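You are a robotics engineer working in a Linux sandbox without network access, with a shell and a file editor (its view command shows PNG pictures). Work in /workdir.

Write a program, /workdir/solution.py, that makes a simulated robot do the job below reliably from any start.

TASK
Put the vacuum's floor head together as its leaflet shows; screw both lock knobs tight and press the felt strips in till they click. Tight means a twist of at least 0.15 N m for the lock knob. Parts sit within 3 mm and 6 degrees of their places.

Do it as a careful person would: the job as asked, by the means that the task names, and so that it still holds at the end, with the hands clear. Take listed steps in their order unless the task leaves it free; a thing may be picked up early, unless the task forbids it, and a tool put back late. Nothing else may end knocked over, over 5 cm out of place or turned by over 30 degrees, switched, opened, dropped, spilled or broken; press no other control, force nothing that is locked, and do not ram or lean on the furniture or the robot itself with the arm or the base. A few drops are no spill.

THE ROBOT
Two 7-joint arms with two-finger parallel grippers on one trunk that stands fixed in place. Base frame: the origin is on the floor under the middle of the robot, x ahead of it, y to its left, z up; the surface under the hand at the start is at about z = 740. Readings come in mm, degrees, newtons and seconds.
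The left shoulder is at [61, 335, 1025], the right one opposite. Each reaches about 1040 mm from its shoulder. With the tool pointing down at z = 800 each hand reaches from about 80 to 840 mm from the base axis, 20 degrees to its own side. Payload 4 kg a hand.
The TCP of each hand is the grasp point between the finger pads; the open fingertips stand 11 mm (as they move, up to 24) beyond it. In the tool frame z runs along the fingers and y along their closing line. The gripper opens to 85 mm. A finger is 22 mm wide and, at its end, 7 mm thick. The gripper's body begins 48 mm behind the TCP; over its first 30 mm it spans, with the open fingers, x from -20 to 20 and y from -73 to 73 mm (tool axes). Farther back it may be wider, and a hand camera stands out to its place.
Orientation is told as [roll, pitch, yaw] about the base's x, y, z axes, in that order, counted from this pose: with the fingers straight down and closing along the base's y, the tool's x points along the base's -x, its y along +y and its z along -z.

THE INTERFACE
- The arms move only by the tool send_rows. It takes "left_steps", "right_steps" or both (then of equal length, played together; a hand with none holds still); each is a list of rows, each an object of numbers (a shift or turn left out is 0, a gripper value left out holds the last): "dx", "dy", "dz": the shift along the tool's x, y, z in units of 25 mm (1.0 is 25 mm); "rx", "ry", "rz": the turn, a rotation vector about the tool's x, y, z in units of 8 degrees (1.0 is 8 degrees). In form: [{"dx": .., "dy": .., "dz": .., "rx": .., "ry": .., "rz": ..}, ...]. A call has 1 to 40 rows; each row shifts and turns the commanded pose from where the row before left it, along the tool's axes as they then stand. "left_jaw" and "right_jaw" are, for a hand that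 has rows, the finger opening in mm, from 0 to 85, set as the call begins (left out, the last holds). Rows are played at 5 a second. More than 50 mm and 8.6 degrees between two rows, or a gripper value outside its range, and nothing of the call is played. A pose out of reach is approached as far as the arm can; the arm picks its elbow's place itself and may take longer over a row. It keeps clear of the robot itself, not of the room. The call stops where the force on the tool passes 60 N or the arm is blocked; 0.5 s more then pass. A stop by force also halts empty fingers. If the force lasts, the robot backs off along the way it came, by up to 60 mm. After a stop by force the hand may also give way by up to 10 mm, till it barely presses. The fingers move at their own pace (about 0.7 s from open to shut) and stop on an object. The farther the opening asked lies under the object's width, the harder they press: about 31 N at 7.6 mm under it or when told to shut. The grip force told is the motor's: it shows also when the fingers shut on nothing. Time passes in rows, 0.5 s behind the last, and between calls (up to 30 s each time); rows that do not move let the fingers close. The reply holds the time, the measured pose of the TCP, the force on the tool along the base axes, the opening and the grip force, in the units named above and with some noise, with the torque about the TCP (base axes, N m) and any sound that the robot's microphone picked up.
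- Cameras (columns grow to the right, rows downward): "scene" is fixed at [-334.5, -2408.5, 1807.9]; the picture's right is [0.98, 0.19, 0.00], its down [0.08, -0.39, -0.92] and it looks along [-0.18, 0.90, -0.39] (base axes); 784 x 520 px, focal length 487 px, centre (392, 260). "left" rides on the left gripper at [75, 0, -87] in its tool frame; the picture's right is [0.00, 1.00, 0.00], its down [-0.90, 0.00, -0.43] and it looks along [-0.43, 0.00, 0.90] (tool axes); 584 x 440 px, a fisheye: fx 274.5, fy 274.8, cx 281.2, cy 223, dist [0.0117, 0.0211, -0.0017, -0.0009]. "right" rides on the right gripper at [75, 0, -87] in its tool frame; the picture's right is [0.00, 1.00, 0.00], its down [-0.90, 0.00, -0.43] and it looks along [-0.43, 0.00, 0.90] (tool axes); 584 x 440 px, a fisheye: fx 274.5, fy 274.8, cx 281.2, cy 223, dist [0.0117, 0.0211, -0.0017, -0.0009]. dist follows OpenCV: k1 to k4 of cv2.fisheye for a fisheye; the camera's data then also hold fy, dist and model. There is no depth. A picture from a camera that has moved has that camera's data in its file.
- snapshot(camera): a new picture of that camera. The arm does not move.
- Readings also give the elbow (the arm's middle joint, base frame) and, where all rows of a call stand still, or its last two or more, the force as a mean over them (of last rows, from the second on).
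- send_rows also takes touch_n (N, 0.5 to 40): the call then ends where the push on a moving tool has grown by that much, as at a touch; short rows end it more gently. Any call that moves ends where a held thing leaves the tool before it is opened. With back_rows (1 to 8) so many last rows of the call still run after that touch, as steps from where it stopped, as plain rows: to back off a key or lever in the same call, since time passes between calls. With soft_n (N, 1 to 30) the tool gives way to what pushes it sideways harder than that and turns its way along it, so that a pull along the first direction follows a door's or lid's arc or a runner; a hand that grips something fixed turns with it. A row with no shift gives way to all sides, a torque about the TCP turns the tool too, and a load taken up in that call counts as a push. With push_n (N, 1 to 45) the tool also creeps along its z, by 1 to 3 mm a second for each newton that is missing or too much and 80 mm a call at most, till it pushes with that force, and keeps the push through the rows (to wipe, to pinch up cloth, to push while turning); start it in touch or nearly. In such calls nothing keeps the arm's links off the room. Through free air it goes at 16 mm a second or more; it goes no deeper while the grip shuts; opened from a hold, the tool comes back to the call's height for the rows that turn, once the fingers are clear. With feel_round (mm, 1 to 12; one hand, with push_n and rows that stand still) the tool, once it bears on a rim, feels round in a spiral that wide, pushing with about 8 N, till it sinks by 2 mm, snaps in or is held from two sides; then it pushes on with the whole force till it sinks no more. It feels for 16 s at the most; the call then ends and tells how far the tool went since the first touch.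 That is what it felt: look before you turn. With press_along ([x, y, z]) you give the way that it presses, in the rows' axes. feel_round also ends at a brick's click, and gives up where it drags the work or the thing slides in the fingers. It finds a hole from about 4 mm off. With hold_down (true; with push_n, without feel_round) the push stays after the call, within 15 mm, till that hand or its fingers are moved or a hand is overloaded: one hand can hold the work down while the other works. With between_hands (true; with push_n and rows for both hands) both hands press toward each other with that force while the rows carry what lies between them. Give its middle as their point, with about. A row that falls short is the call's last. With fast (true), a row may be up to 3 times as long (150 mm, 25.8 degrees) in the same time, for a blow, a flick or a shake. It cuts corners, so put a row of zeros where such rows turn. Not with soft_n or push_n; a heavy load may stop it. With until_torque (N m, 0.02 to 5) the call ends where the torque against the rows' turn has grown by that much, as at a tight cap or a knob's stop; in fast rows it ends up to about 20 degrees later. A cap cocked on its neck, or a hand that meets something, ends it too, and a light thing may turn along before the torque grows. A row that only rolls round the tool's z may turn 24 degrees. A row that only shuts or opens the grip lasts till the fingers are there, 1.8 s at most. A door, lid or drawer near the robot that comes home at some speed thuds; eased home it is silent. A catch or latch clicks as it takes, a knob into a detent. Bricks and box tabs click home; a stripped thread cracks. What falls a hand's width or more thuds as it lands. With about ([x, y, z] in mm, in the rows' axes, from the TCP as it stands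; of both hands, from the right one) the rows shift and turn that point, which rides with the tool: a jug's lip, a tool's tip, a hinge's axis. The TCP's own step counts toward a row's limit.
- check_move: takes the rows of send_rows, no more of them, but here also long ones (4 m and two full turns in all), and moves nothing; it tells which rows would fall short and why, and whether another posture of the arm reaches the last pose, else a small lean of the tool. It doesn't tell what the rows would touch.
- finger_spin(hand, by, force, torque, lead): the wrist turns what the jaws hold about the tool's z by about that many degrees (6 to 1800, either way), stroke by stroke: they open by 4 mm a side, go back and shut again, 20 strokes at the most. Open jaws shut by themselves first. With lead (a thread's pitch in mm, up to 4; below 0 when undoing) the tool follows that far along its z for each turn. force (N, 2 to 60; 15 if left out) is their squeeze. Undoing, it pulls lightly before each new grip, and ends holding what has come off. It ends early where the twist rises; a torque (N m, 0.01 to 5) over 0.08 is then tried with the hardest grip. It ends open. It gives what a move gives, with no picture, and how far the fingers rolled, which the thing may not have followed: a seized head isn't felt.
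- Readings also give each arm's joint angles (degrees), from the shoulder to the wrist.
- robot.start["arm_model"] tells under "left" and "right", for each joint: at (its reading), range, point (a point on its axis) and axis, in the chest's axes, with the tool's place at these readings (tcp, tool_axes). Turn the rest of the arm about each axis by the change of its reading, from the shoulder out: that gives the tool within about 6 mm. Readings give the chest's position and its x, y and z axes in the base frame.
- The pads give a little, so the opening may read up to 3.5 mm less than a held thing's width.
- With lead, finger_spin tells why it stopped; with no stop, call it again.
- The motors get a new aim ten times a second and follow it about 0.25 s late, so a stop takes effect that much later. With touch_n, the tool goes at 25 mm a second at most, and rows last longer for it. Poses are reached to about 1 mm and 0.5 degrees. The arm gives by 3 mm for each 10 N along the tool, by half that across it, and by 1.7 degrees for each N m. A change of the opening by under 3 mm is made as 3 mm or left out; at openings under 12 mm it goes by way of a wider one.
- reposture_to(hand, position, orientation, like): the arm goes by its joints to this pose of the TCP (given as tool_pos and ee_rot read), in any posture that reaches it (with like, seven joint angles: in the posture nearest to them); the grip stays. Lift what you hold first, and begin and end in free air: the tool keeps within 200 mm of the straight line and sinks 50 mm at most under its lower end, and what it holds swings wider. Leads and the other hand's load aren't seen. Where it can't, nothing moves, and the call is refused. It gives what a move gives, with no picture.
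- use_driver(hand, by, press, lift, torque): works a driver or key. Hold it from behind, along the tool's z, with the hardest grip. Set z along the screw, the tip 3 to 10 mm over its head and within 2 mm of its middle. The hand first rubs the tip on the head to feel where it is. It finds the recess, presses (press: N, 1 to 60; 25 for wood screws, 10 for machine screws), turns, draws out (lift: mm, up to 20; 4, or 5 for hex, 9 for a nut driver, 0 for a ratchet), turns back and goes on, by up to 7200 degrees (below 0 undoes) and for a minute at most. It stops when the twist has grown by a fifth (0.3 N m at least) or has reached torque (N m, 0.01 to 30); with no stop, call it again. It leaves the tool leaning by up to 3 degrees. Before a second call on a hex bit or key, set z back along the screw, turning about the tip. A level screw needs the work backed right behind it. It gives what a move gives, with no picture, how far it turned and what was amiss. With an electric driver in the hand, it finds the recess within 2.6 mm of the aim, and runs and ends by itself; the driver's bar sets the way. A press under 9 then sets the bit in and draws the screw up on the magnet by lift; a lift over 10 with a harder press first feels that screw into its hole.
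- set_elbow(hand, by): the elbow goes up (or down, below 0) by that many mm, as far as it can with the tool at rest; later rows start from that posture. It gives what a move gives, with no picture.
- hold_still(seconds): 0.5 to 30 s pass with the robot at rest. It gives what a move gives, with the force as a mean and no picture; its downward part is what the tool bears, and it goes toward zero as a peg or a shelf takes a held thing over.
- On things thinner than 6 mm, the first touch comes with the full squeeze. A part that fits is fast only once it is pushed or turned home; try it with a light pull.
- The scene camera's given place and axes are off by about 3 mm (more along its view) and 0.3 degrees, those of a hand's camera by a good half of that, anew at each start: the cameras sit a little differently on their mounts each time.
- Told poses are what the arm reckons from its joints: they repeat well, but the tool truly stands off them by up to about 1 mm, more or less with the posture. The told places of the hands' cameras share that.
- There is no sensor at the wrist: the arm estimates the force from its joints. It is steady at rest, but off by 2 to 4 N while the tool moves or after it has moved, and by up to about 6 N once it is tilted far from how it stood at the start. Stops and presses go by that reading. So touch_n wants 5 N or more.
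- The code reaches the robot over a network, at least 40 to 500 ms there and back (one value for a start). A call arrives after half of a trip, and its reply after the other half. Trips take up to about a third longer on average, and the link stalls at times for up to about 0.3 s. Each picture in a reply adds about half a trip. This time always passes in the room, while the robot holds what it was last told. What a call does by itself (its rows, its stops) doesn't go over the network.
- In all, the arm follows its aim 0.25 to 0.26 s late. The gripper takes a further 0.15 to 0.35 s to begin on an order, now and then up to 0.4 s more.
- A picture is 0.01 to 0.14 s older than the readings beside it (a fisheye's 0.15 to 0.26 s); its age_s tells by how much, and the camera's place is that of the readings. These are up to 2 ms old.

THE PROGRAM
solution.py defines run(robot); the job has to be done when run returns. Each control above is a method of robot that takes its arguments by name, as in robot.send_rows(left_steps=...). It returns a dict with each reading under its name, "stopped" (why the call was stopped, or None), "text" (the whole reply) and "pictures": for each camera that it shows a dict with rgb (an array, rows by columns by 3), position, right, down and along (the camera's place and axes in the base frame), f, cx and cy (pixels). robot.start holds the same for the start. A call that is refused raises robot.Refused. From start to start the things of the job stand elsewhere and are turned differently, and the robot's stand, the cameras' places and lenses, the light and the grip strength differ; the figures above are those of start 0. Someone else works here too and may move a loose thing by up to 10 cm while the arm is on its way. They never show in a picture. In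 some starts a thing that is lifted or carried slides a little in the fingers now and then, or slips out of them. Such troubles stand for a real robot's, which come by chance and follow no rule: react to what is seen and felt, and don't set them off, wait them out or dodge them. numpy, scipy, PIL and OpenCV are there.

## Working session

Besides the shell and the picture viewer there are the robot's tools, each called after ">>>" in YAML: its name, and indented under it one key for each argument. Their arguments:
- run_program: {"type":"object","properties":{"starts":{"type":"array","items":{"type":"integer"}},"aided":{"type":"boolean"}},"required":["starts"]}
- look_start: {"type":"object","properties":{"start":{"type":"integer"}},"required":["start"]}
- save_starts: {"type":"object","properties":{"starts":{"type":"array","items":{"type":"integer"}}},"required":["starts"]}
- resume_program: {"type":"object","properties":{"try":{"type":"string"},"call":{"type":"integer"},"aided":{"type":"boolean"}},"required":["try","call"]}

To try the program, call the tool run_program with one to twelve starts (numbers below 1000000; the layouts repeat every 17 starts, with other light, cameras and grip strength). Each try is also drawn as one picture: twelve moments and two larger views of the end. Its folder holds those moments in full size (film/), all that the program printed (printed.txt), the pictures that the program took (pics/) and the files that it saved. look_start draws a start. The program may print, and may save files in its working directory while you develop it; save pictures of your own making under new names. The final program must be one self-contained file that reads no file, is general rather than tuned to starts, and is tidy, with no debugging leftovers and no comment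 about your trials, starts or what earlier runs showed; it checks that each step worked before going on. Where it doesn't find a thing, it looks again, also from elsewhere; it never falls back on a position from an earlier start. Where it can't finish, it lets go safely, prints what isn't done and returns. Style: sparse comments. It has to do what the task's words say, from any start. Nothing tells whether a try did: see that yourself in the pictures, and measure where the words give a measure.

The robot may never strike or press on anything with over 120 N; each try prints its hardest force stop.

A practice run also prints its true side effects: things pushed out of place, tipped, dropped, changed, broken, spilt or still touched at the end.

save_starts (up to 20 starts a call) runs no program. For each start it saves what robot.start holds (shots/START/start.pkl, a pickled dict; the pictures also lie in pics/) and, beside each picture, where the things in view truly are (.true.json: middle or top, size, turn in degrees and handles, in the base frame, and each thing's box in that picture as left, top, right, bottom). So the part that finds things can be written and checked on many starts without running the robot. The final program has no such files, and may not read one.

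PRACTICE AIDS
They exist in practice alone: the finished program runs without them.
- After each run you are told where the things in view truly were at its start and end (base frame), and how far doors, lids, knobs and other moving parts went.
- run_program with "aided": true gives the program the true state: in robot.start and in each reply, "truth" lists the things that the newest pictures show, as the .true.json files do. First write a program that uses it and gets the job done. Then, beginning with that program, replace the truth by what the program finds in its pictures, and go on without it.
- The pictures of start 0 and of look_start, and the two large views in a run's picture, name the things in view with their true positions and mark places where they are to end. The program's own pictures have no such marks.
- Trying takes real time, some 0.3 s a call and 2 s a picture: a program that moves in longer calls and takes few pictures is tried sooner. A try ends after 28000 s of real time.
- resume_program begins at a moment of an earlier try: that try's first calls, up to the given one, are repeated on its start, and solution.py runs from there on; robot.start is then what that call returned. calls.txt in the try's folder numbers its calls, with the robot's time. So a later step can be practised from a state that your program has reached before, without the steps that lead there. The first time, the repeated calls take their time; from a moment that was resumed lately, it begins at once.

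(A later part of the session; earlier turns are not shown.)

```bash
cd /workdir/dev/src; cat 00*.py 10_geometry.py 20_shapes.py 2>/dev/null
```

```text
"""Puts the vacuum's floor head together in the order of its leaflet.

The hand cameras are calibrated on the shell. Each part is then found by its colours and edges, gripped,
measured in the hand together with its seat, let down by touch and checked. Units: mm, degrees, N.
"""
import itertools
from collections import namedtuple
from functools import cached_property, lru_cache

import cv2
import numpy as np
from scipy.optimize import least_squares
from scipy.spatial.transform import Rotation

X, Y, Z = np.eye(3)
norm = np.linalg.norm


class Trouble(Exception):
    """A step did not work out."""


# Poses, as 4 x 4 matrices

def frame(axes=np.eye(3), origin=(0, 0, 0)):
    pose = np.eye(4)
    pose[:3, :3], pose[:3, 3] = axes, origin
    return pose


def shift(x=0, y=0, z=0):
    return frame(origin=(x, y, z))


def twist(v):
    return frame(Rotation.from_rotvec(v[3:], degrees=True).as_matrix(), v[:3])


def untwist(pose):
    return np.r_[pose[:3, 3], Rotation.from_matrix(pose[:3, :3]).as_rotvec(degrees=True)]


def turn(axis, degrees):
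    return twist(np.r_[0, 0, 0, np.asarray(axis) * degrees])


def inv(pose):
    return frame(pose[:3, :3].T, -pose[:3, :3].T @ pose[:3, 3])


def apply(pose, points):
    origin = pose[:3, 3] if pose.ndim == 2 else pose[:, None, :3, 3]
    return np.asarray(points) @ pose[..., :3, :3].swapaxes(-1, -2) + origin


def turned(pose, rotation):
    """The pose turned about its own origin by a rotation given in base axes."""
    return frame(rotation[:3, :3] @ pose[:3, :3], pose[:3, 3])


def unit(v):
    return v / (norm(v, axis=-1, keepdims=True) + 1e-12)


def angle(a, b):
    return np.degrees(np.arccos(np.clip(unit(a) @ unit(b), -1, 1)))


def swing(a, b):
    """The shortest turn from direction a to direction b."""
    return turn(unit(np.cross(a, b)), angle(a, b))


def wrap(degrees):
    return (degrees + 180) % 360 - 180


def heading(v):
    return np.degrees(np.arctan2(v[1], v[0]))


def yaw_of(pose):
    return heading(pose[:3, 0])


def level(pose):
    return frame(turn(Z, yaw_of(pose))[:3, :3], pose[:3, 3])


DOWN = turn(Y, 180)


def tool_pose(position, yaw, lean=(0, 0, 0)):
    return twist(np.r_[position, lean]) @ turn(Z, yaw) @ DOWN


def yaw_and_lean(tool):
    lean = swing(-Z, tool[:3, 2])
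    return yaw_of(inv(lean) @ tool @ DOWN), untwist(lean)[3:]


# Shapes, made of boxes and rods

def spread_directions(n):
    z, t = 1 - (2 * np.arange(n) + 1) / n, np.arange(n) * np.pi * (3 - 5 ** 0.5)
    return np.c_[np.sqrt(1 - z * z) * np.cos(t), np.sqrt(1 - z * z) * np.sin(t), z]


DIRECTIONS = spread_directions(120)
Solid = namedtuple('Solid', 'lo hi axis colour sharp')


def box(xs, ys, zs, colour=None, sharp=True):
    ends = np.sort(np.array([xs, ys, zs], float))
    return Solid(ends[:, 0], ends[:, 1], -1, colour, sharp)


def rod(axis, middle, radius, ends, colour=None, sharp=True):
    spans = [(c - radius, c + radius) for c in middle]
    spans.insert(axis, ends)
    return box(*spans, colour, sharp)._replace(axis=axis)


def span(middle, half):
    return middle - half, middle + half


def fence(x, y, a, b, wall, zs, colour, sharp=True):
    return [solid for s in (-1, 1) for solid in (
        box(span(x, a + wall), (y + s * b, y + s * (b + wall)), zs, colour, sharp),
        box((x + s * a, x + s * (a + wall)), span(y, b), zs, colour, sharp))]


def forks(x, y, apart, size, slot, zs, colour):
    """Two slotted posts that carry an axle; zs are their foot, the slot's floor and their top."""
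    solids = []
    for ys in (span(y - apart, size[1]), span(y + apart, size[1])):
        solids.append(box(span(x, size[0]), ys, zs[:2], colour))
        solids += [box((x + s * slot, x + s * size[0]), ys, zs[1:], colour) for s in (-1, 1)]
    return solids


class Shape:
    def __init__(self, solids, step=2.0):
        self.solids, self.step = solids, step
        lo, hi = np.array([s.lo for s in solids]), np.array([s.hi for s in solids])
        self.middles, self.halves = (lo + hi) / 2, (hi - lo) / 2
        axes = np.array([s.axis for s in solids])
        self.rods = axes >= 0
        self.across = (np.arange(3) != axes[:, None]) & self.rods[:, None]
        self.lo, self.hi = lo.min(0), hi.max(0)
        self.middle, self.radius = (self.lo + self.hi) / 2, norm(self.hi - self.lo) / 2
        self.corners = (self.middles[:, None] + self.halves[:, None] * list(itertools.product((-1, 1), repeat=3))).reshape(-1, 3)
        self.edge_points, self.edge_ways = self._creases()
        self.skin, self.normals, self.areas, self.colours = self._skin()
        self.surface = np.vstack([self.skin, self.edge_points])

    def distance(self, points):
        offset = np.abs(points[:, None] - self.middles)
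        q = offset - self.halves
        if self.rods.any():
            radial = norm(offset * self.across, axis=2) - (self.halves * self.across).max(1)
            q = np.where(self.across, radial[..., None], q)
        outer = np.maximum(q, 0) ** 2 * np.where(self.across, 0.5, 1)
        return (np.sqrt(outer.sum(2)) + np.minimum(q.max(2), 0)).min(1)

    def hides(self, eye, points):
        """Which of the points lie behind the shape, seen from the eye."""
        halves = np.maximum(self.halves - 0.05, 0.01)
        o = (eye - self.middles) / halves
        d = (points - eye)[:, None] / halves
        d = np.where(np.abs(d) < 1e-9, 1e-9, d)
        near, far = ((-np.sign(d) - o) / d).max(2), ((np.sign(d) - o) / d).min(2)
        r = self.rods
        if r.any():
            dr, origin = d[:, r] * self.across[r], o[r] * self.across[r]
            a, b = (dr * dr).sum(2), (dr * origin).sum(2)
            square = b * b - a * ((origin * origin).sum(1) - 1)
            root = np.sqrt(np.maximum(square, 0))
            near[:, r] = np.maximum(near[:, r], (-b - root) / a)
            far[:, r] = np.where(square > 0, np.minimum(far[:, r], (root - b) / a), -1)
        return ((near < far) & (far > 0) & (near < 0.999)).any(1)

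    def edges(self, eye):
        """Points and directions of the creases and outlines that the eye sees."""
        points, ways = [self.edge_points], [self.edge_ways]
        for solid, middle, half in zip(self.solids, self.middles, self.halves):
            if solid.axis < 0 or not solid.sharp:
                continue
            along, radius = np.eye(3)[solid.axis], half[solid.axis - 1]
            sight = (eye - middle) * (1 - along)
            cos = radius / max(norm(sight), 1e-6)
            if cos < 0.9:
                line = middle + self._ticks(half[solid.axis])[:, None] * along
                for s in (-1, 1):
                    out = cos * unit(sight) + s * np.sqrt(1 - cos * cos) * np.cross(along, unit(sight))
                    points.append(line + radius * out)
                    ways.append(np.tile(along, (len(line), 1)))
        points, ways = np.vstack(points), np.vstack(ways)
        seen = ~self.hides(eye, points)
        return points[seen], ways[seen]

    def _pick(self, total):
        return np.random.default_rng(0).permutation(total)[:900 if self.radius > 100 else 260]

    def _seen(self, points):
        return np.array([~self.hides(self.middle + 2000 * way, points) for way in DIRECTIONS])

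    @cached_property
    def skin_sample(self):
        """Some skin points with normal, area and colour, and from which of the DIRECTIONS each one is seen."""
        pick = self._pick(len(self.skin))
        points, normals = self.skin[pick], self.normals[pick]
        seen = self._seen(points + 0.5 * normals) | (DIRECTIONS @ normals.T < 0.15)
        return points, normals, self.areas[pick] * len(self.skin) / len(pick), self.colours[pick], seen

    @cached_property
    def edge_sample(self):
        pick = self._pick(len(self.edge_points))
        length = self.step * len(self.edge_points) / len(pick)
        return self.edge_points[pick], self.edge_ways[pick], length * self._seen(self.edge_points[pick])

    def _ticks(self, half, step=None):
        n = max(1, round(2 * half / (step or self.step)))
        return ((np.arange(n) + 0.5) / n * 2 - 1) * half

    def _ring(self, axis, radius, step):
        t = np.linspace(0, 2 * np.pi, max(8, int(2 * np.pi * radius / step)), endpoint=False)[:, None]
        return np.cos(t) * np.eye(3)[axis - 2] + np.sin(t) * np.eye(3)[axis - 1]

    def _creases(self):
        points, ways, sides = [np.empty((0, 3))], [np.empty((0, 3))], [np.empty((0, 3))]
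        for solid, middle, half in zip(self.solids, self.middles, self.halves):
            if solid.sharp and solid.axis < 0:
                for k, p, q in itertools.product(range(3), (-1, 1), (-1, 1)):
                    a, b, c = np.eye(3)[[k, k - 2, k - 1]]
                    points.append(middle + (p * b + q * c) * half + self._ticks(half[k])[:, None] * a)
                    ways.append(np.tile(a, (len(points[-1]), 1)))
                    sides.append(np.tile(b, (len(points[-1]), 1)))
            elif solid.sharp:
                a, radius = np.eye(3)[solid.axis], half[solid.axis - 1]
                ring = self._ring(solid.axis, radius, self.step)
                for end in (-1, 1):
                    points.append(middle + end * a * half + radius * ring)
                    ways.append(np.cross(a, ring))
                    sides.append(ring)
        points, ways, sides = np.vstack(points), np.vstack(ways), np.vstack(sides)
        filled = sum(self.distance(points + 0.15 * (p * sides + q * np.cross(ways, sides))) < 0
                     for p in (-1, 1) for q in (-1, 1))
        return points[filled % 2 == 1], ways[filled % 2 == 1]

    def _skin(self):
        step = 1.5 * self.step
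        points, normals, areas, colours = [], [], [], []

        def add(p, n, area, colour):
            points.append(p)
            normals.append(np.broadcast_to(n, p.shape))
            areas.extend([area] * len(p))
            colours.extend([colour or ''] * len(p))

        for solid, middle, half in zip(self.solids, self.middles, self.halves):
            for k in range(3) if solid.axis < 0 else [solid.axis]:
                a, b, c = np.eye(3)[[k, k - 2, k - 1]]
                u, v = np.meshgrid(self._ticks(half[k - 2], step), self._ticks(half[k - 1], step))
                face = u.reshape(-1, 1) * b + v.reshape(-1, 1) * c
                area = 4 * half[k - 2] * half[k - 1] / len(face)
                if solid.axis >= 0:
                    radius = half[k - 1]
                    face = face[norm(face, axis=1) < radius]
                    ring, ticks = self._ring(k, radius, step), self._ticks(half[k], step)
                    for t in ticks:
                        add(middle + t * a + radius * ring, ring,
                            4 * np.pi * radius * half[k] / len(ring) / len(ticks), solid.colour)
                for end in (-1, 1):
                    add(middle + end * a * half + face, end * a, area, solid.colour)
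        points, normals = np.vstack(points), np.vstack(normals)
        outer = self.distance(points + 0.2 * normals) > 0
        return points[outer], normals[outer], np.array(areas)[outer], np.array(colours)[outer]


Body = namedtuple('Body', 'shape pose')


def tip_depth(gap):
    """How far the fingertips stand beyond the TCP; they swing forward as they shut."""
    return np.sqrt(57.15 ** 2 - (min(gap, 85) / 2 - 5.35) ** 2) - 32.4


@lru_cache(maxsize=None)
def gripper(gap):
    h, tip = gap / 2, tip_depth(gap)
    solids = [box((-20, 20), (-40, 40), (-78, -50)), box((-40, 40), (-45, 45), (-200, -78)),
              box((40, 100), (-25, 25), (-135, -85))]
    for s in (-1, 1):
        solids += [box((-11, 11), (s * h, s * (h + 7.2)), (tip - 38, tip)),
                   box((-7.5, 7.5), (s * (h + 7.2), s * (h + 12.8)), (tip - 38, tip - 5.5)),
                   box((-16, 16), (s * (h + 1), s * (h + 20)), (tip - 44, tip - 38)),
                   box((-18, 18), (s * h, s * (h + 32)), (tip - 56, tip - 44)),
                   box((-19.5, 19.5), (s * min(h, 20), s * max(h + 32, h / 2 + 50)), (tip - 75, tip - 56)),
                   box((-19.5, 19.5), (s * 10, s * 73), (-95, tip - 75))]
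    return Shape([solid._replace(sharp=False) for solid in solids], step=12)


def shell_shape():
    """Origin under the middle of the box, x toward the neck, z up."""
    c = 'purple'
    solids = fence(0, 0, 61.1, 122.2, 2.85, (0.8, 39.7), c) + [box((-61.1, 61.1), (-122.2, 122.2), (0.8, 4), c)]
    solids += fence(33, 0, 24.5, 19.5, 3, (4, 9), c, False) + fence(25, -62, 13.4, 20.4, 2.5, (4, 21.5), c, False)
    solids += [box((11.6, 38.4), (-82.4, -41.6), (4, 16.5), c, False),
               box((63.95, 117.5), (-21.8, 21.8), (0.8, 39.2), c), box((63.95, 117.5), (-51.8, 51.8), (0.8, 4), c),
               rod(0, (0, 21), 16, (117.5, 146), 'grey', False)]
    solids += forks(6.6, -94, 5.24, (5.85, 1.8), 2.9, (4, 24.3, 29.7), c)
    for s in (-1, 1):
        solids += fence(-18, s * 110, 11.45, 6.45, 2.3, (4, 15.6), c)
        solids += forks(-50, s * 70, 12.6, (5.8, 2.05), 2.65, (4, 34.6, 39.6), c)
        solids += forks(90, s * 38, 9.85, (6.7, 2.15), 3.5, (4, 31.7, 35.4), c)
        solids += [rod(2, (48, s * 100), 7.1, (4, 40), c), rod(2, (48, s * 100), 3.05, (40, 52.8), 'grey')]
    return Shape(solids, step=4)


def plate_shape():
    c, zs = 'grey', (0, 3)
    solids = [box(xs, ys, zs, c) for xs, ys in (
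        ((-1.1, 64), (-125.2, 125.2)), ((-39.25, -35), (-125.2, 125.2)), ((-64, -61.1), (-125.2, 125.2)),
        ((-61.1, -39.25), (-58.65, 58.65)), ((64, 118), (-29.75, 29.75)))]
    solids.append(box((13.2, 20.6), (-13.7, 13.7), (3, 12), c))
    for s in (-1, 1):
        solids += [box(xs, (s * ys[0], s * ys[1]), zs, c) for xs, ys in (
            ((-35, -1.1), (86.7, 125.2)), ((-61.1, -39.25), (81.5, 125.2)), ((64, 118), (46.5, 52.1)),
            ((114.9, 118), (29.75, 46.5)), ((64, 65.3), (29.75, 46.5)))]
        solids += fence(17, s * 58, 6.3, 30.3, 2, (3, 5), c, False) + [rod(2, (48, s * 100), 3, (3, 3.2), 'black')]
    return Shape(solids, step=4)


SHELL, PLATE = shell_shape(), plate_shape()
THROAT = Shape([box((-23.9, 23.9), (s * 16.2, s * 18.9), (0, 34.8), 'teal') for s in (-1, 1)] + [
    box((-23.9, 23.9), (-16.2, 16.2), (0, 3), 'teal'), box((0, 23.9), (-16.2, 16.2), (32.3, 34.8), 'teal'),
    box((21, 22), (-16.2, 16.2), (3, 32.3), 'teal', False)])
MOTOR = Shape([box((-12.4, 12.4), (-19.6, 16.7), (0.7, 19.3), 'steel'),
               box((-12.6, 12.6), (16.7, 19.6), (0.4, 19.6), 'black'),
               rod(1, (0, 10), 1.2, (-29.2, -19.6), 'steel', False), rod(1, (0, 10), 5.2, (-35.2, -29.2), 'brass')])
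BLOCK = Shape([box((-11, 11), (-6, 6), (0, 19.6), 'white')] + [
    box((s * 3.5, s * 11), (-6, 6), (19.6, 34.9), 'white') for s in (-1, 1)], step=1.5)
IDLER = Shape([rod(1, (0, 0), 11.4, (-2.85, 2.85), 'orange'), rod(1, (0, 0), 2, (-7.3, 7.3), 'steel', False)], step=1.2)
ROLLER = Shape([rod(1, (0, 0), 9.7, (-9.85, 9.85), 'yellow'), rod(1, (0, 0), 2, (-14.8, 14.8), 'steel', False)],
               step=1.5)
WHEEL = Shape([rod(1, (0, 0), 23.7, (-6.6, 6.6), 'black'), rod(1, (0, 0), 15.2, (-6.85, 6.85), 'grey'),
               rod(1, (0, 0), 2.9, (-12.2, 12.2), 'steel', False)])
BRUSH = Shape([rod(1, (0, 0), 13.7, (-84.3, 96.3), 'brush'), rod(1, (0, 0), 2.9, (-117, 117), 'steel'),
               rod(1, (0, 0), 11, (-97.3, -91), 'white'), rod(1, (0, 0), 5.75, (-91, 103.3), 'white')], step=2.5)
KNOB = Shape([rod(2, (0, 0), 12.55, (0.2, 11.6), 'blue'), rod(2, (0, 0), 3, (0, 11.8), 'black')], step=1.5)
FELT = Shape([box((-5.75, 5.75), (-29.7, 29.7), (6.3, 9.3), 'red'), box((-5.8, 5.8), (-29.8, 29.8), (0, 6.3), 'black')])


def board_shape():
    """The board with its mat and cradles, in the frame of the shell as it first lies."""
    c = 'wood'
    solids = [box((-160, 175), (-410, 410), (-11, -2), c), box((-71, 126), (-131, 131), (-2, 0), 'mat')]
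    solids += forks(118, -278, 108, (8, 4), 3.5, (-2, 19, 25), c) + forks(-117, -330, 5.4, (6, 2), 2.6, (-2, 16, 21), c)
    for y in (-195, -260):
        solids += forks(-117, y, 12.6, (6, 2), 2.6, (-2, 16, 21), c) + forks(-37, y, 10, (7, 2.2), 3.5, (-2, 22, 28), c)
    return Shape(solids, step=8)


BOARD = board_shape()
TABLE = Shape([box((-200, 500), (-600, 600), (-40, -11), 'green', False)], step=200)
LEAFLET = Shape([box((185 + 20 * k, 420), (-280, 280), (-11, 4 + 15 * k), sharp=False) for k in range(10)], step=100)
```

```bash
cd /workdir/dev/src; cut -c1-170 25_colours.py | head -12; echo ...; tail -5 25_colours.py | cut -c1-200; cat 30_view.py 40_find.py
```

```text
# Colours as Gaussian mixtures over tints less the board's tint: weight, mean and whitening matrix

COLOURS = {
    'wood': [(0.85, 0.00, -0.01, -0.06, 37.4, 11.8, 22.8, 0.6, -1.8, 3.4),
             (0.12, 0.03, -0.07, -0.45, 30.1, 11.3, 10.4, 0.9, -2.3, 2.1),
             (0.028, 0.08, -0.07, -1.10, 20.8, 1.0, 12.4, -0.1, -0.5, 2.5)],
    'green': [(0.74, -0.42, 0.12, -0.36, 22.0, -4.0, 30.5, -1.1, -1.4, 4.0),
              (0.26, -0.47, 0.10, -0.70, 14.5, -9.4, 19.3, -1.0, -2.1, 2.4)],
    'mat': [(1, -0.20, 0.31, -1.05, 32.1, 4.0, 30.8, -0.6, 0.6, 3.1)],
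    'grey': [(0.72, -0.16, 0.29, -0.32, 33.6, 12.6, 24.8, 0.5, -1.0, 3.0),
             (0.28, -0.03, 0.13, -0.71, 20.6, 6.9, 4.9, -0.4, -0.8, 2.7)],
    'purple': [(0.71, 0.28, 1.02, -0.60, 24.4, -13.9, 4.8, -0.4, 1.9, 2.3),
...
}
ALIKE = [('white', 'steel', 'grey', 'mat'), ('brass', 'yellow'), ('brass', 'orange'), ('black', 'mat'),
         ('brush', 'black', 'mat'), ('brush', 'red'), ('brush', 'white', 'steel', 'grey')]


# Pictures

def tints(rgb):
    """Per pixel: red over green, blue over green and brightness, as logarithms."""
    v = np.log(cv2.GaussianBlur(rgb.astype(np.float32), (0, 0), 0.7) + 6)
    return np.dstack([v[..., 0] - v[..., 1], v[..., 2] - v[..., 1], v.max(2)])


def wood_tint(rgb):
    """The board's tint in a picture: it tells the camera's colour cast and exposure."""
    v = tints(rgb)[::3, ::3].reshape(-1, 3)
    v = v[v[:, 2] > 4.3]
    tint = np.array([0.19, -0.33, 5.1])
    for reach in (0.14, 0.1, 0.07, 0.07):
        near = v[norm(v[:, :2] - tint[:2], axis=1) < reach]
        if len(near) > 100:
            tint = np.median(near, axis=0)
    return tint


def likelihood(v, mixture):
    total = np.float32(1e-5)
    for weight, *values in mixture:
        whiten = np.zeros((3, 3), np.float32)
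        whiten[np.tril_indices(3)] = values[3:]
        w = cv2.transform(v, np.c_[whiten.T, -whiten.T @ values[:3]])
        total = total + weight * np.prod(np.diag(whiten)) * np.exp(cv2.transform(w * w, np.full((1, 3), -0.5)))
    return total


def lookup(image, uv):
    uv = uv.astype(np.float32)
    return cv2.remap(image, uv[..., 0], uv[..., 1], cv2.INTER_LINEAR, borderMode=cv2.BORDER_REPLICATE)


class View:
    """A hand camera's picture, with the poses of camera and tool."""

    def __init__(self, picture, tool, gap, mount, wood):
        self.rgb, self.tool, self.gap, self.wood = picture['rgb'], tool, gap, wood
        axes = np.stack([picture['right'], picture['down'], picture['along']], 1)
        self.told = frame(Rotation.from_matrix(axes).as_matrix(), picture['position'])
        self.set_mount(mount)
        self.focal = np.float32([picture['f'], picture['fy']])
        self.centre = np.float32([picture['cx'], picture['cy']]) - 0.5
        self.dist = np.float32(picture['dist'])
        self.shades = (self.rgb.astype(np.float32) / 128 + 0.03) ** 0.65 * 160
        self.open = self._unobstructed()
        self._odds = {}

    def set_mount(self, mount):
        self.pose = self.told @ mount
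        self.eye = self.pose[:3, 3]

    def _stretch(self, theta):
        t, k = theta * theta, self.dist
        return 1 + t * (k[0] + t * (k[1] + t * (k[2] + t * k[3])))

    def project(self, points):
        p = np.float32(np.asarray(points) - self.eye) @ np.float32(self.pose[:3, :3])
        r = np.hypot(p[..., 0], p[..., 1]) + 1e-9
        theta = np.minimum(np.arctan2(r, p[..., 2]), 1.5)
        return self.centre + self.focal * p[..., :2] * (theta * self._stretch(theta) / r)[..., None]

    def rays(self, uv):
        q = (np.asarray(uv) - self.centre) / self.focal
        r = norm(q, axis=-1, keepdims=True) + 1e-9
        theta = r
        for _ in range(5):
            theta = r / self._stretch(theta)
        return np.concatenate([q / r * np.sin(theta), np.cos(theta)], -1) @ self.pose[:3, :3].T

    @cached_property
    def coarse_rays(self):
        """The rays of every second pixel, in the camera's axes."""
        return self.rays(np.dstack(np.meshgrid(*(np.arange(0, n, 2) for n in self.open.shape[::-1])))) @ self.pose[:3, :3]

    def at_height(self, uv, z):
        rays = self.rays(uv)
        return self.eye + rays * (z - self.eye[2]) / np.minimum(rays[..., 2:], -0.05)

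    def _unobstructed(self):
        mask = np.zeros(self.rgb.shape[:2], np.uint8)
        cv2.circle(mask, tuple(int(c) for c in self.centre), 288, 1, -1)
        mask[:4], mask[-4:], mask[:, :4], mask[:, -4:] = 0, 0, 0, 0
        hand = gripper(round(self.gap))
        corners = np.array(list(itertools.product((-1, 0, 1), repeat=3)))
        for middle, half in zip(hand.middles[3:], hand.halves[3:]):
            uv = self.project(apply(self.tool, middle + corners * (half + 0.4)))
            cv2.fillConvexPoly(mask, cv2.convexHull(np.round(uv).astype(np.int32)), 0)
        mask[int(self.project(apply(self.tool, (0, 0, -42)))[1]):] = 0
        return mask

    def pixels(self, uv):
        height, width = self.open.shape
        return (np.clip(uv[..., 1] + 0.5, 0, height - 1).astype(int),
                np.clip(uv[..., 0] + 0.5, 0, width - 1).astype(int))

    def shows(self, points):
        return self.open[self.pixels(self.project(points))] > 0

    def hidden(self, points, bodies):
        out = np.zeros(len(points), bool)
        for shape, pose in bodies:
            back = inv(pose)
            eye, local = apply(back, self.eye), apply(back, points)
            near = norm(np.cross(unit(local - eye), shape.middle - eye), axis=1) < shape.radius
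            if near.any():
                out[near] |= shape.hides(eye, local[near])
        return out

    def edges(self, body, others=()):
        """The body's visible edge points: place, pixel, normal in the picture and px per mm across the edge."""
        points, ways = body.shape.edges(apply(inv(body.pose), self.eye))
        points, ways = apply(body.pose, points), ways @ body.pose[:3, :3].T
        across = np.cross(unit(points - self.eye), ways)
        keep = (norm(across, axis=1) > 0.2) & self.shows(points) & ~self.hidden(points, others)
        points, ways, across = points[keep], ways[keep], across[keep]
        uv = self.project(points)
        normals = unit(self.project(points + 0.1 * ways) - uv)[:, ::-1] * (1, -1)
        gain = ((self.project(points + 0.1 * unit(across)) - uv) * normals).sum(1) * 10
        return points, uv, normals, unit(across) * gain[:, None], norm(across, axis=1)

    def edge_offsets(self, uv, normals, spread):
        """Distance to the likeliest edge in the picture along each normal, and how clear that edge is."""
        reach = max(2.0, 2.5 * spread)
        steps = np.arange(-reach - 1, reach + 1.01, 0.5)
        line = uv[:, None] + steps[:, None] * normals[:, None]
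        beside = normals[:, None, ::-1] * (1.5, -1.5)
        profile = sum(lookup(self.shades, line + k * beside) for k in (-1, 0, 1)) / 3
        slope = norm(profile[:, 2:] - profile[:, :-2], axis=2)
        inner, steps = slope[:, 1:-1], steps[2:-2]
        peaks = (inner >= slope[:, 2:]) & (inner > slope[:, :-2])
        merit = peaks * np.minimum(inner, 25) * np.exp(-0.5 * (steps / spread / 1.5) ** 2)
        rows, best = np.arange(len(uv)), merit.argmax(1)
        a, b, c = (slope[rows, best + k] for k in range(3))
        clear = (merit.max(1) > 0) * np.clip((b - 3) / 10, 0, 1)
        return np.where(clear > 0, steps[best] + 0.25 * (a - c) / np.minimum(a - 2 * b + c, -1e-6), 0), clear

    @cached_property
    def grain(self):
        """Per pixel, the edges nearby as a complex number: their clearness, at twice their angle."""
        smooth = cv2.GaussianBlur(self.shades, (0, 0), 0.8)
        way = cv2.Sobel(smooth, -1, 0, 1, scale=1 / 8) - 1j * cv2.Sobel(smooth, -1, 1, 0, scale=1 / 8)
        way = (way * way).sum(2).astype(np.complex64)
        size = np.sqrt(np.abs(way)) + 1e-3
        way *= np.clip((size - 1) / 4, 0, 1) / size / cv2.dilate(size, np.ones((3, 3))) * self.open
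        return cv2.GaussianBlur(way.real, (0, 0), 1) + 1j * cv2.GaussianBlur(way.imag, (0, 0), 1)

    def odds(self, name):
        """Per pixel, from -1 to 1: is it this colour rather than another?"""
        if not self._odds:
            v = (tints(self.rgb) - self.wood).astype(np.float32)
            fits = {colour: likelihood(v, mixture) for colour, mixture in COLOURS.items()}
            for colour, own in fits.items():
                alike = {c for group in ALIKE if colour in group for c in group} | {colour}
                rival = np.max([f for c, f in fits.items() if c not in alike and c != 'brush'], axis=0)
                self._odds[colour] = (np.tanh(np.log(own / (rival + 0.01)) / 3) * self.open * 127).astype(np.int8)
        return self._odds[name] / np.float32(127)


def edge_terms(view, body, others, spread):
    """What a picture says about a body: points, px per mm, misses in px, weights and the share borne out."""
    points, uv, normals, gain, length = view.edges(body, others)
    if len(points) < 4:
        return points, gain, length * 0, length * 0, np.array([0, 1e-6])
    offsets, clear = view.edge_offsets(uv, normals, spread)
    weights = length * clear / (1 + (offsets / spread / 0.7) ** 2) * min(0.7, 150 / len(points)) / spread ** 2
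    return points, gain, offsets, weights, np.array([length @ (clear * np.exp(-0.8 * offsets ** 2)), length.sum()])


def levers(points, gain, about):
    """Pixels per mm and per degree of a motion in the frame `about`."""
    axes = about[:3, :3]
    return np.c_[gain @ axes, np.cross(points - about[:3, 3], gain) @ axes * np.pi / 180]


def fit(body, views, others=(), slack=(5, 5, 5, 10, 10, 10), spreads=(3, 2, 1.4, 1, 0.8), about=None, start=None):
    """Moves the body until its edges lie on the pictures' edges.

    slack says how far it may be from the given pose, in the frame `about`. Returns the pose and the share of
    its edges that the pictures bear out.
    """
    shape, given = body
    about = given @ shift(*shape.middle) if about is None else about
    prior = 1 / np.square(slack, dtype=float)
    v = np.zeros(6) if start is None else untwist(inv(about) @ start @ inv(given) @ about)
    pose, borne = about @ twist(v) @ inv(about) @ given, np.ones(2)
    for spread in spreads:
        matrix, vector, borne = np.diag(prior), -prior * v, np.zeros(2)
        for view in views:
            points, gain, offsets, weights, share = edge_terms(view, Body(shape, pose), others, spread)
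            rows = levers(points, gain, about @ shift(*v[:3]))
            matrix += rows.T @ (rows * weights[:, None])
            vector += rows.T @ (weights * offsets)
            borne += share
        step = np.linalg.solve(matrix, vector)
        v = np.r_[v[:3] + step[:3], untwist(turn(step[3:], 1) @ turn(v[3:], 1))[3:]]
        pose = about @ twist(v) @ inv(about) @ given
    return pose, borne[0] / borne[1]


def calibrate(views, shell):
    """Finds the shell's pose together with how the camera truly sits on the hand."""
    slack = np.r_[20, 20, 5, 0.15, 0.15, 10, 2, 2, 2, 0.2, 0.2, 0.2, np.tile(np.repeat([0.25, 0.05], 3), len(views))]
    prior, v = 1 / slack ** 2, np.zeros(len(slack))
    for spread in (5, 4, 4, 3, 3, 2.5, 2.5, 2, 2, 1.5, 1.5, 1.2, 1, 0.8, 0.8):
        matrix, vector, borne = np.diag(prior), -prior * v, np.zeros(2)
        pose = shell @ twist(v[:6])
        for k, view in enumerate(views):
            own = slice(12 + 6 * k, 18 + 6 * k)
            view.set_mount(twist(v[6:12] + v[own]))
            points, gain, offsets, weights, share = edge_terms(view, Body(SHELL, pose), (), spread)
            rows = np.zeros((len(points), len(v)))
            rows[:, :6] = levers(points, gain, pose)
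            rows[:, 6:12] = rows[:, own] = -levers(points, gain, view.pose)
            matrix += rows.T @ (rows * weights[:, None])
            vector += rows.T @ (weights * offsets)
            borne += share
        v += np.linalg.solve(matrix, vector)
    return shell @ twist(v[:6]), twist(v[6:12]), borne[0] / borne[1]


# Finding things

EDGE_WORTH = 12


def twists(vs):
    poses = np.tile(np.eye(4), (len(vs), 1, 1))
    poses[:, :3, :3], poses[:, :3, 3] = Rotation.from_rotvec(vs[:, 3:], degrees=True).as_matrix(), vs[:, :3]
    return poses


class Evidence:
    """The colour maps of a shape round a place, with what other bodies hide there blanked out."""

    def __init__(self, shape, place, views, others, board=None, reach=15):
        self.shape, self.others, self.views, self.maps = shape, others, [], []
        self.names, self.index = np.unique(shape.skin_sample[3], return_inverse=True)
        for view in views:
            uv = np.dstack(np.meshgrid(*(np.arange(0, n, 2) for n in view.open.shape[::-1])))
            sight = place - view.eye
            rays = view.coarse_rays @ view.pose[:3, :3].T
            near = (rays @ unit(sight) > np.cos(np.arctan((shape.radius + reach) / norm(sight))))
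            near &= view.open[::2, ::2] > 0
            if near.sum() < 20:
                continue
            near[near] = ~view.hidden(view.at_height(uv[near], place[2]), others)
            if board is not None:
                near[near] = apply(inv(board), view.at_height(uv[near], board[2, 3] + TABLE.hi[2]))[:, 0] > TABLE.lo[0]
            near = cv2.erode(cv2.resize(near.astype(np.uint8), view.open.shape[::-1]), np.ones((2, 2)))
            self.views.append(view)
            self.maps.append(np.array([view.odds(name) * near for name in self.names]))

    def match(self, poses):
        """For each pose: a score from colours and edges, the share of right colours, and the area in view."""
        points, normals, areas, _, seen = self.shape.skin_sample
        creases, ways, lengths = self.shape.edge_sample
        world = np.float32(apply(poses, np.vstack([points, creases, creases + ways])))
        colour, edges, whole = np.zeros(len(poses)), np.zeros(len(poses)), np.full(len(poses), 1e-6)
        for view, maps in zip(self.views, self.maps):
            eye = np.einsum('nij,ni->nj', poses[:, :3, :3], view.eye - poses[:, :3, 3])
            side = ((eye - self.shape.middle) @ DIRECTIONS.T).argmax(1)
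            sight = np.float32(eye[:, None] - points)
            weight = np.maximum((sight * normals).sum(2), 0) / norm(sight, axis=2) ** 3 * areas * seen[side]
            weight *= view.focal[0] ** 2
            on_skin, on_edge, ahead = np.split(view.project(world), [len(points), len(points) + len(creases)], 1)
            values = maps[(self.index, *view.pixels(on_skin))]
            colour += (weight * values).sum(1)
            whole += (weight * (values != 0)).sum(1)
            way = (ahead - on_edge) @ np.array([1, -1j], np.complex64)
            along = (view.grain[view.pixels(on_edge)] * way * way).real / (np.abs(way) + 1e-6)
            edges += ((along - 0.25 * np.abs(way)) * lengths[side]).sum(1)
        return colour + EDGE_WORTH * edges, colour / whole, whole

    def middle(self, place):
        """Where the rays through the middle of the colour patch meet."""
        guess = place
        for _ in range(4):
            matrix = np.diag([1e-3, 1e-3, 0.15])
            vector = matrix @ guess
            for view, maps in zip(self.views, self.maps):
                rows, columns = np.nonzero(maps[list(self.names).index(self.shape.solids[0].colour)] > 0.3)
                rays = view.rays(np.c_[columns, rows])
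                rays = rays[norm(np.cross(rays, place - view.eye), axis=1) < self.shape.radius]
                if len(rays) > 10:
                    across = np.eye(3) - np.outer(*[unit(rays.mean(0))] * 2)
                    matrix, vector = matrix + across, vector + across @ view.eye
            place = np.linalg.solve(matrix, vector)
        return place

    def sift(self, pose, slack, about=None, rounds=7):
        """Improves the pose by drawing poses round it and keeping the best."""
        about = shift(*apply(pose, self.shape.middle)) if about is None else about
        rng, mean, root = np.random.default_rng(0), np.zeros(6), np.diag(np.array(slack, float))
        for _ in range(rounds):
            vs = mean + rng.standard_normal((70, 6)) @ root.T
            score, _, whole = self.match(about @ twists(vs) @ inv(about) @ pose)
            best = vs[np.argsort(0.002 * whole.mean() * ((vs / slack) ** 2).sum(1) - score)[:12]]
            root = np.linalg.cholesky(0.7 * (best - mean).T @ (best - mean) / 12 + 0.15 * root @ root.T)
            mean = best.mean(0)
        return about @ twist(mean) @ inv(about) @ pose


Finding = namedtuple('Finding', 'pose colour edges score')


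def finding(evidence, pose, slack, about=None):
    """Refines a pose by colours, then by edges."""
    about = shift(*apply(pose, evidence.shape.middle)) if about is None else about
    pose, support = fit(Body(evidence.shape, pose), evidence.views, evidence.others, slack, (2, 1.4, 1, 0.8, 0.8),
                        about, evidence.sift(pose, slack, about))
    (score,), (colour,), _ = evidence.match(pose[None])
    return Finding(pose, colour, support, score)


def search(shape, place, views, others, board, floor):
    """The best pose of a thing that lies near the place, whichever way up. floor gives the height under points."""
    middle = Evidence(shape, place, views, others, board).middle(place)
    evidence = Evidence(shape, middle, views, others, board)
    found = []
    for ups, flat, count in [([up], True, 3) for up in np.vstack([np.eye(3), 1e-4 - np.eye(3)])] + [
            (DIRECTIONS[:30], False, 8), (DIRECTIONS[30::2], False, 6)]:
        poses = np.array([shift(*centre) @ turn(Z, yaw) @ swing(up, Z) @ shift(*-shape.middle)
                          for up in ups for yaw in range(0, 360, 15) for centre in (middle, place)[:1 + flat]])
        if flat:
            poses[:, 2, 3] += floor(place) - apply(poses, shape.skin)[:, :, 2].min(1)
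        slack = (4, 4, 0.6, 0.3, 0.3, 10) if flat else (4, 4, 4, 12, 12, 12)
        tried = []
        for k in np.argsort(-evidence.match(poses)[0]):
            if all(np.hypot(*apart(shape, poses[k], other) * (4, 1)) > 28 for other in tried):
                tried.append(poses[k])
                found.append((finding(evidence, poses[k], slack), flat))
                if len(tried) == count:
                    break
    most = max(max(f.score for f, _ in found), 1)

    def merit(f, flat):
        skin = apply(f.pose, shape.skin)
        afloat = abs((floor(skin) - skin[:, 2]).max())
        return (0.7 * f.score / most + 1.2 * f.edges + 0.04 * flat + 0.08 * (upright(shape, f.pose)[2, 2] > 0.55)
                - 0.02 * min(max(afloat - 2, 0), 8))

    best = max(found, key=lambda entry: merit(*entry))[0]
    return refine(evidence, best.pose)


def refine(evidence, pose):
    """Fits a thing anew near a known pose; what is nearly level is taken to lie level."""
    shape = evidence.shape
    pose = upright(shape, pose)
    up = max(np.vstack([np.eye(3), -np.eye(3)]) @ pose[:3, :3].T, key=lambda way: way[2])
    if angle(up, Z) < 7:
        middle = shift(*apply(pose, shape.middle))
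        found = finding(evidence, middle @ swing(up, Z) @ inv(middle) @ pose, (2, 2, 0.5, 0.2, 0.2, 4))
    else:
        found = finding(evidence, pose, (2, 2, 2, 5, 5, 5))
    return found._replace(pose=upright(shape, found.pose))


def best_views(place, views, count):
    """Near views of a place, from different sides."""
    views, chosen = [v for v in views if v.shows(place + 12 * np.vstack([np.eye(3), -np.eye(3)])).all()], []
    while views and len(chosen) < count:
        chosen.append(min(views, key=lambda v: norm(v.eye - place) * (1 + angle(v.eye - place, Z) ** 2 / 6000) * (
            1 + sum(max(0, 1 - angle(v.eye - place, c.eye - place) / 25) for c in chosen))))
        views.remove(chosen[-1])
    return chosen


def twins(shape):
    """The turns that leave a shape looking the same, besides spinning a round one."""
    half_turns = {MOTOR: [Y], BLOCK: [Z], FELT: [Z], KNOB: [X], IDLER: [Z], ROLLER: [Z], WHEEL: [Z]}.get(shape, [])
    return [np.eye(4)] + [shift(*shape.middle) @ turn(axis, 180) @ shift(*-shape.middle) for axis in half_turns]


SPIN_AXIS = {KNOB: Z, IDLER: Y, ROLLER: Y, WHEEL: Y, BRUSH: Y}


def nearest_twin(shape, pose, other):
    """The pose that looks the same and is turned least from the other one."""
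    poses = [pose @ twin for twin in twins(shape)]
    if shape in SPIN_AXIS:
        axis = SPIN_AXIS[shape]
        poses = [frame((swing(other[:3, :3] @ axis, p[:3, :3] @ axis) @ other)[:3, :3], p[:3, 3]) for p in poses]
    return max(poses, key=lambda p: np.trace(p[:3, :3].T @ other[:3, :3]))


def upright(shape, pose):
    pose = max((pose @ twin for twin in twins(shape)), key=lambda p: p[2, 2] + 1e-3 * p[1, 1])
    if SPIN_AXIS.get(shape) is Y:
        pose = nearest_twin(shape, pose, turn(Z, heading(pose[:3, 1]) - 90))
    return pose


def apart(shape, a, b):
    """Distance and angle between two poses of a shape."""
    a = nearest_twin(shape, a, b)
    return np.array([norm(apply(a, shape.middle) - apply(b, shape.middle)), norm(untwist(inv(a) @ b)[3:])])


def spots(shape, views, others, grid, count):
    """The places on a level grid where the pictures agree most on a patch of the shape's colours."""
    points, total, seen = grid.reshape(-1, 3), 0, 0.7
    for view in views:
        open_ = view.shows(points) & (norm(points - view.eye, axis=1) < 430)
        open_[open_] = ~view.hidden(points[open_], others)
        odds = view.odds(shape.solids[0].colour)
        total = total + open_ * (odds[view.pixels(view.project(points))] + 1) / 2
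        seen = seen + open_
    share = (total / seen).reshape(grid.shape[:2]).astype(np.float32)
    cell = norm(grid[0, 1] - grid[0, 0])
    patch = cv2.GaussianBlur(share, (0, 0), 5 / cell) - cv2.GaussianBlur(share, (0, 0), shape.radius / cell)
    peaks = np.argwhere((patch == cv2.dilate(patch, np.ones((7, 7)))) & (patch > 0.06))
    return [grid[i, j] for i, j in sorted(peaks, key=lambda p: -patch[tuple(p)])[:count]]
```

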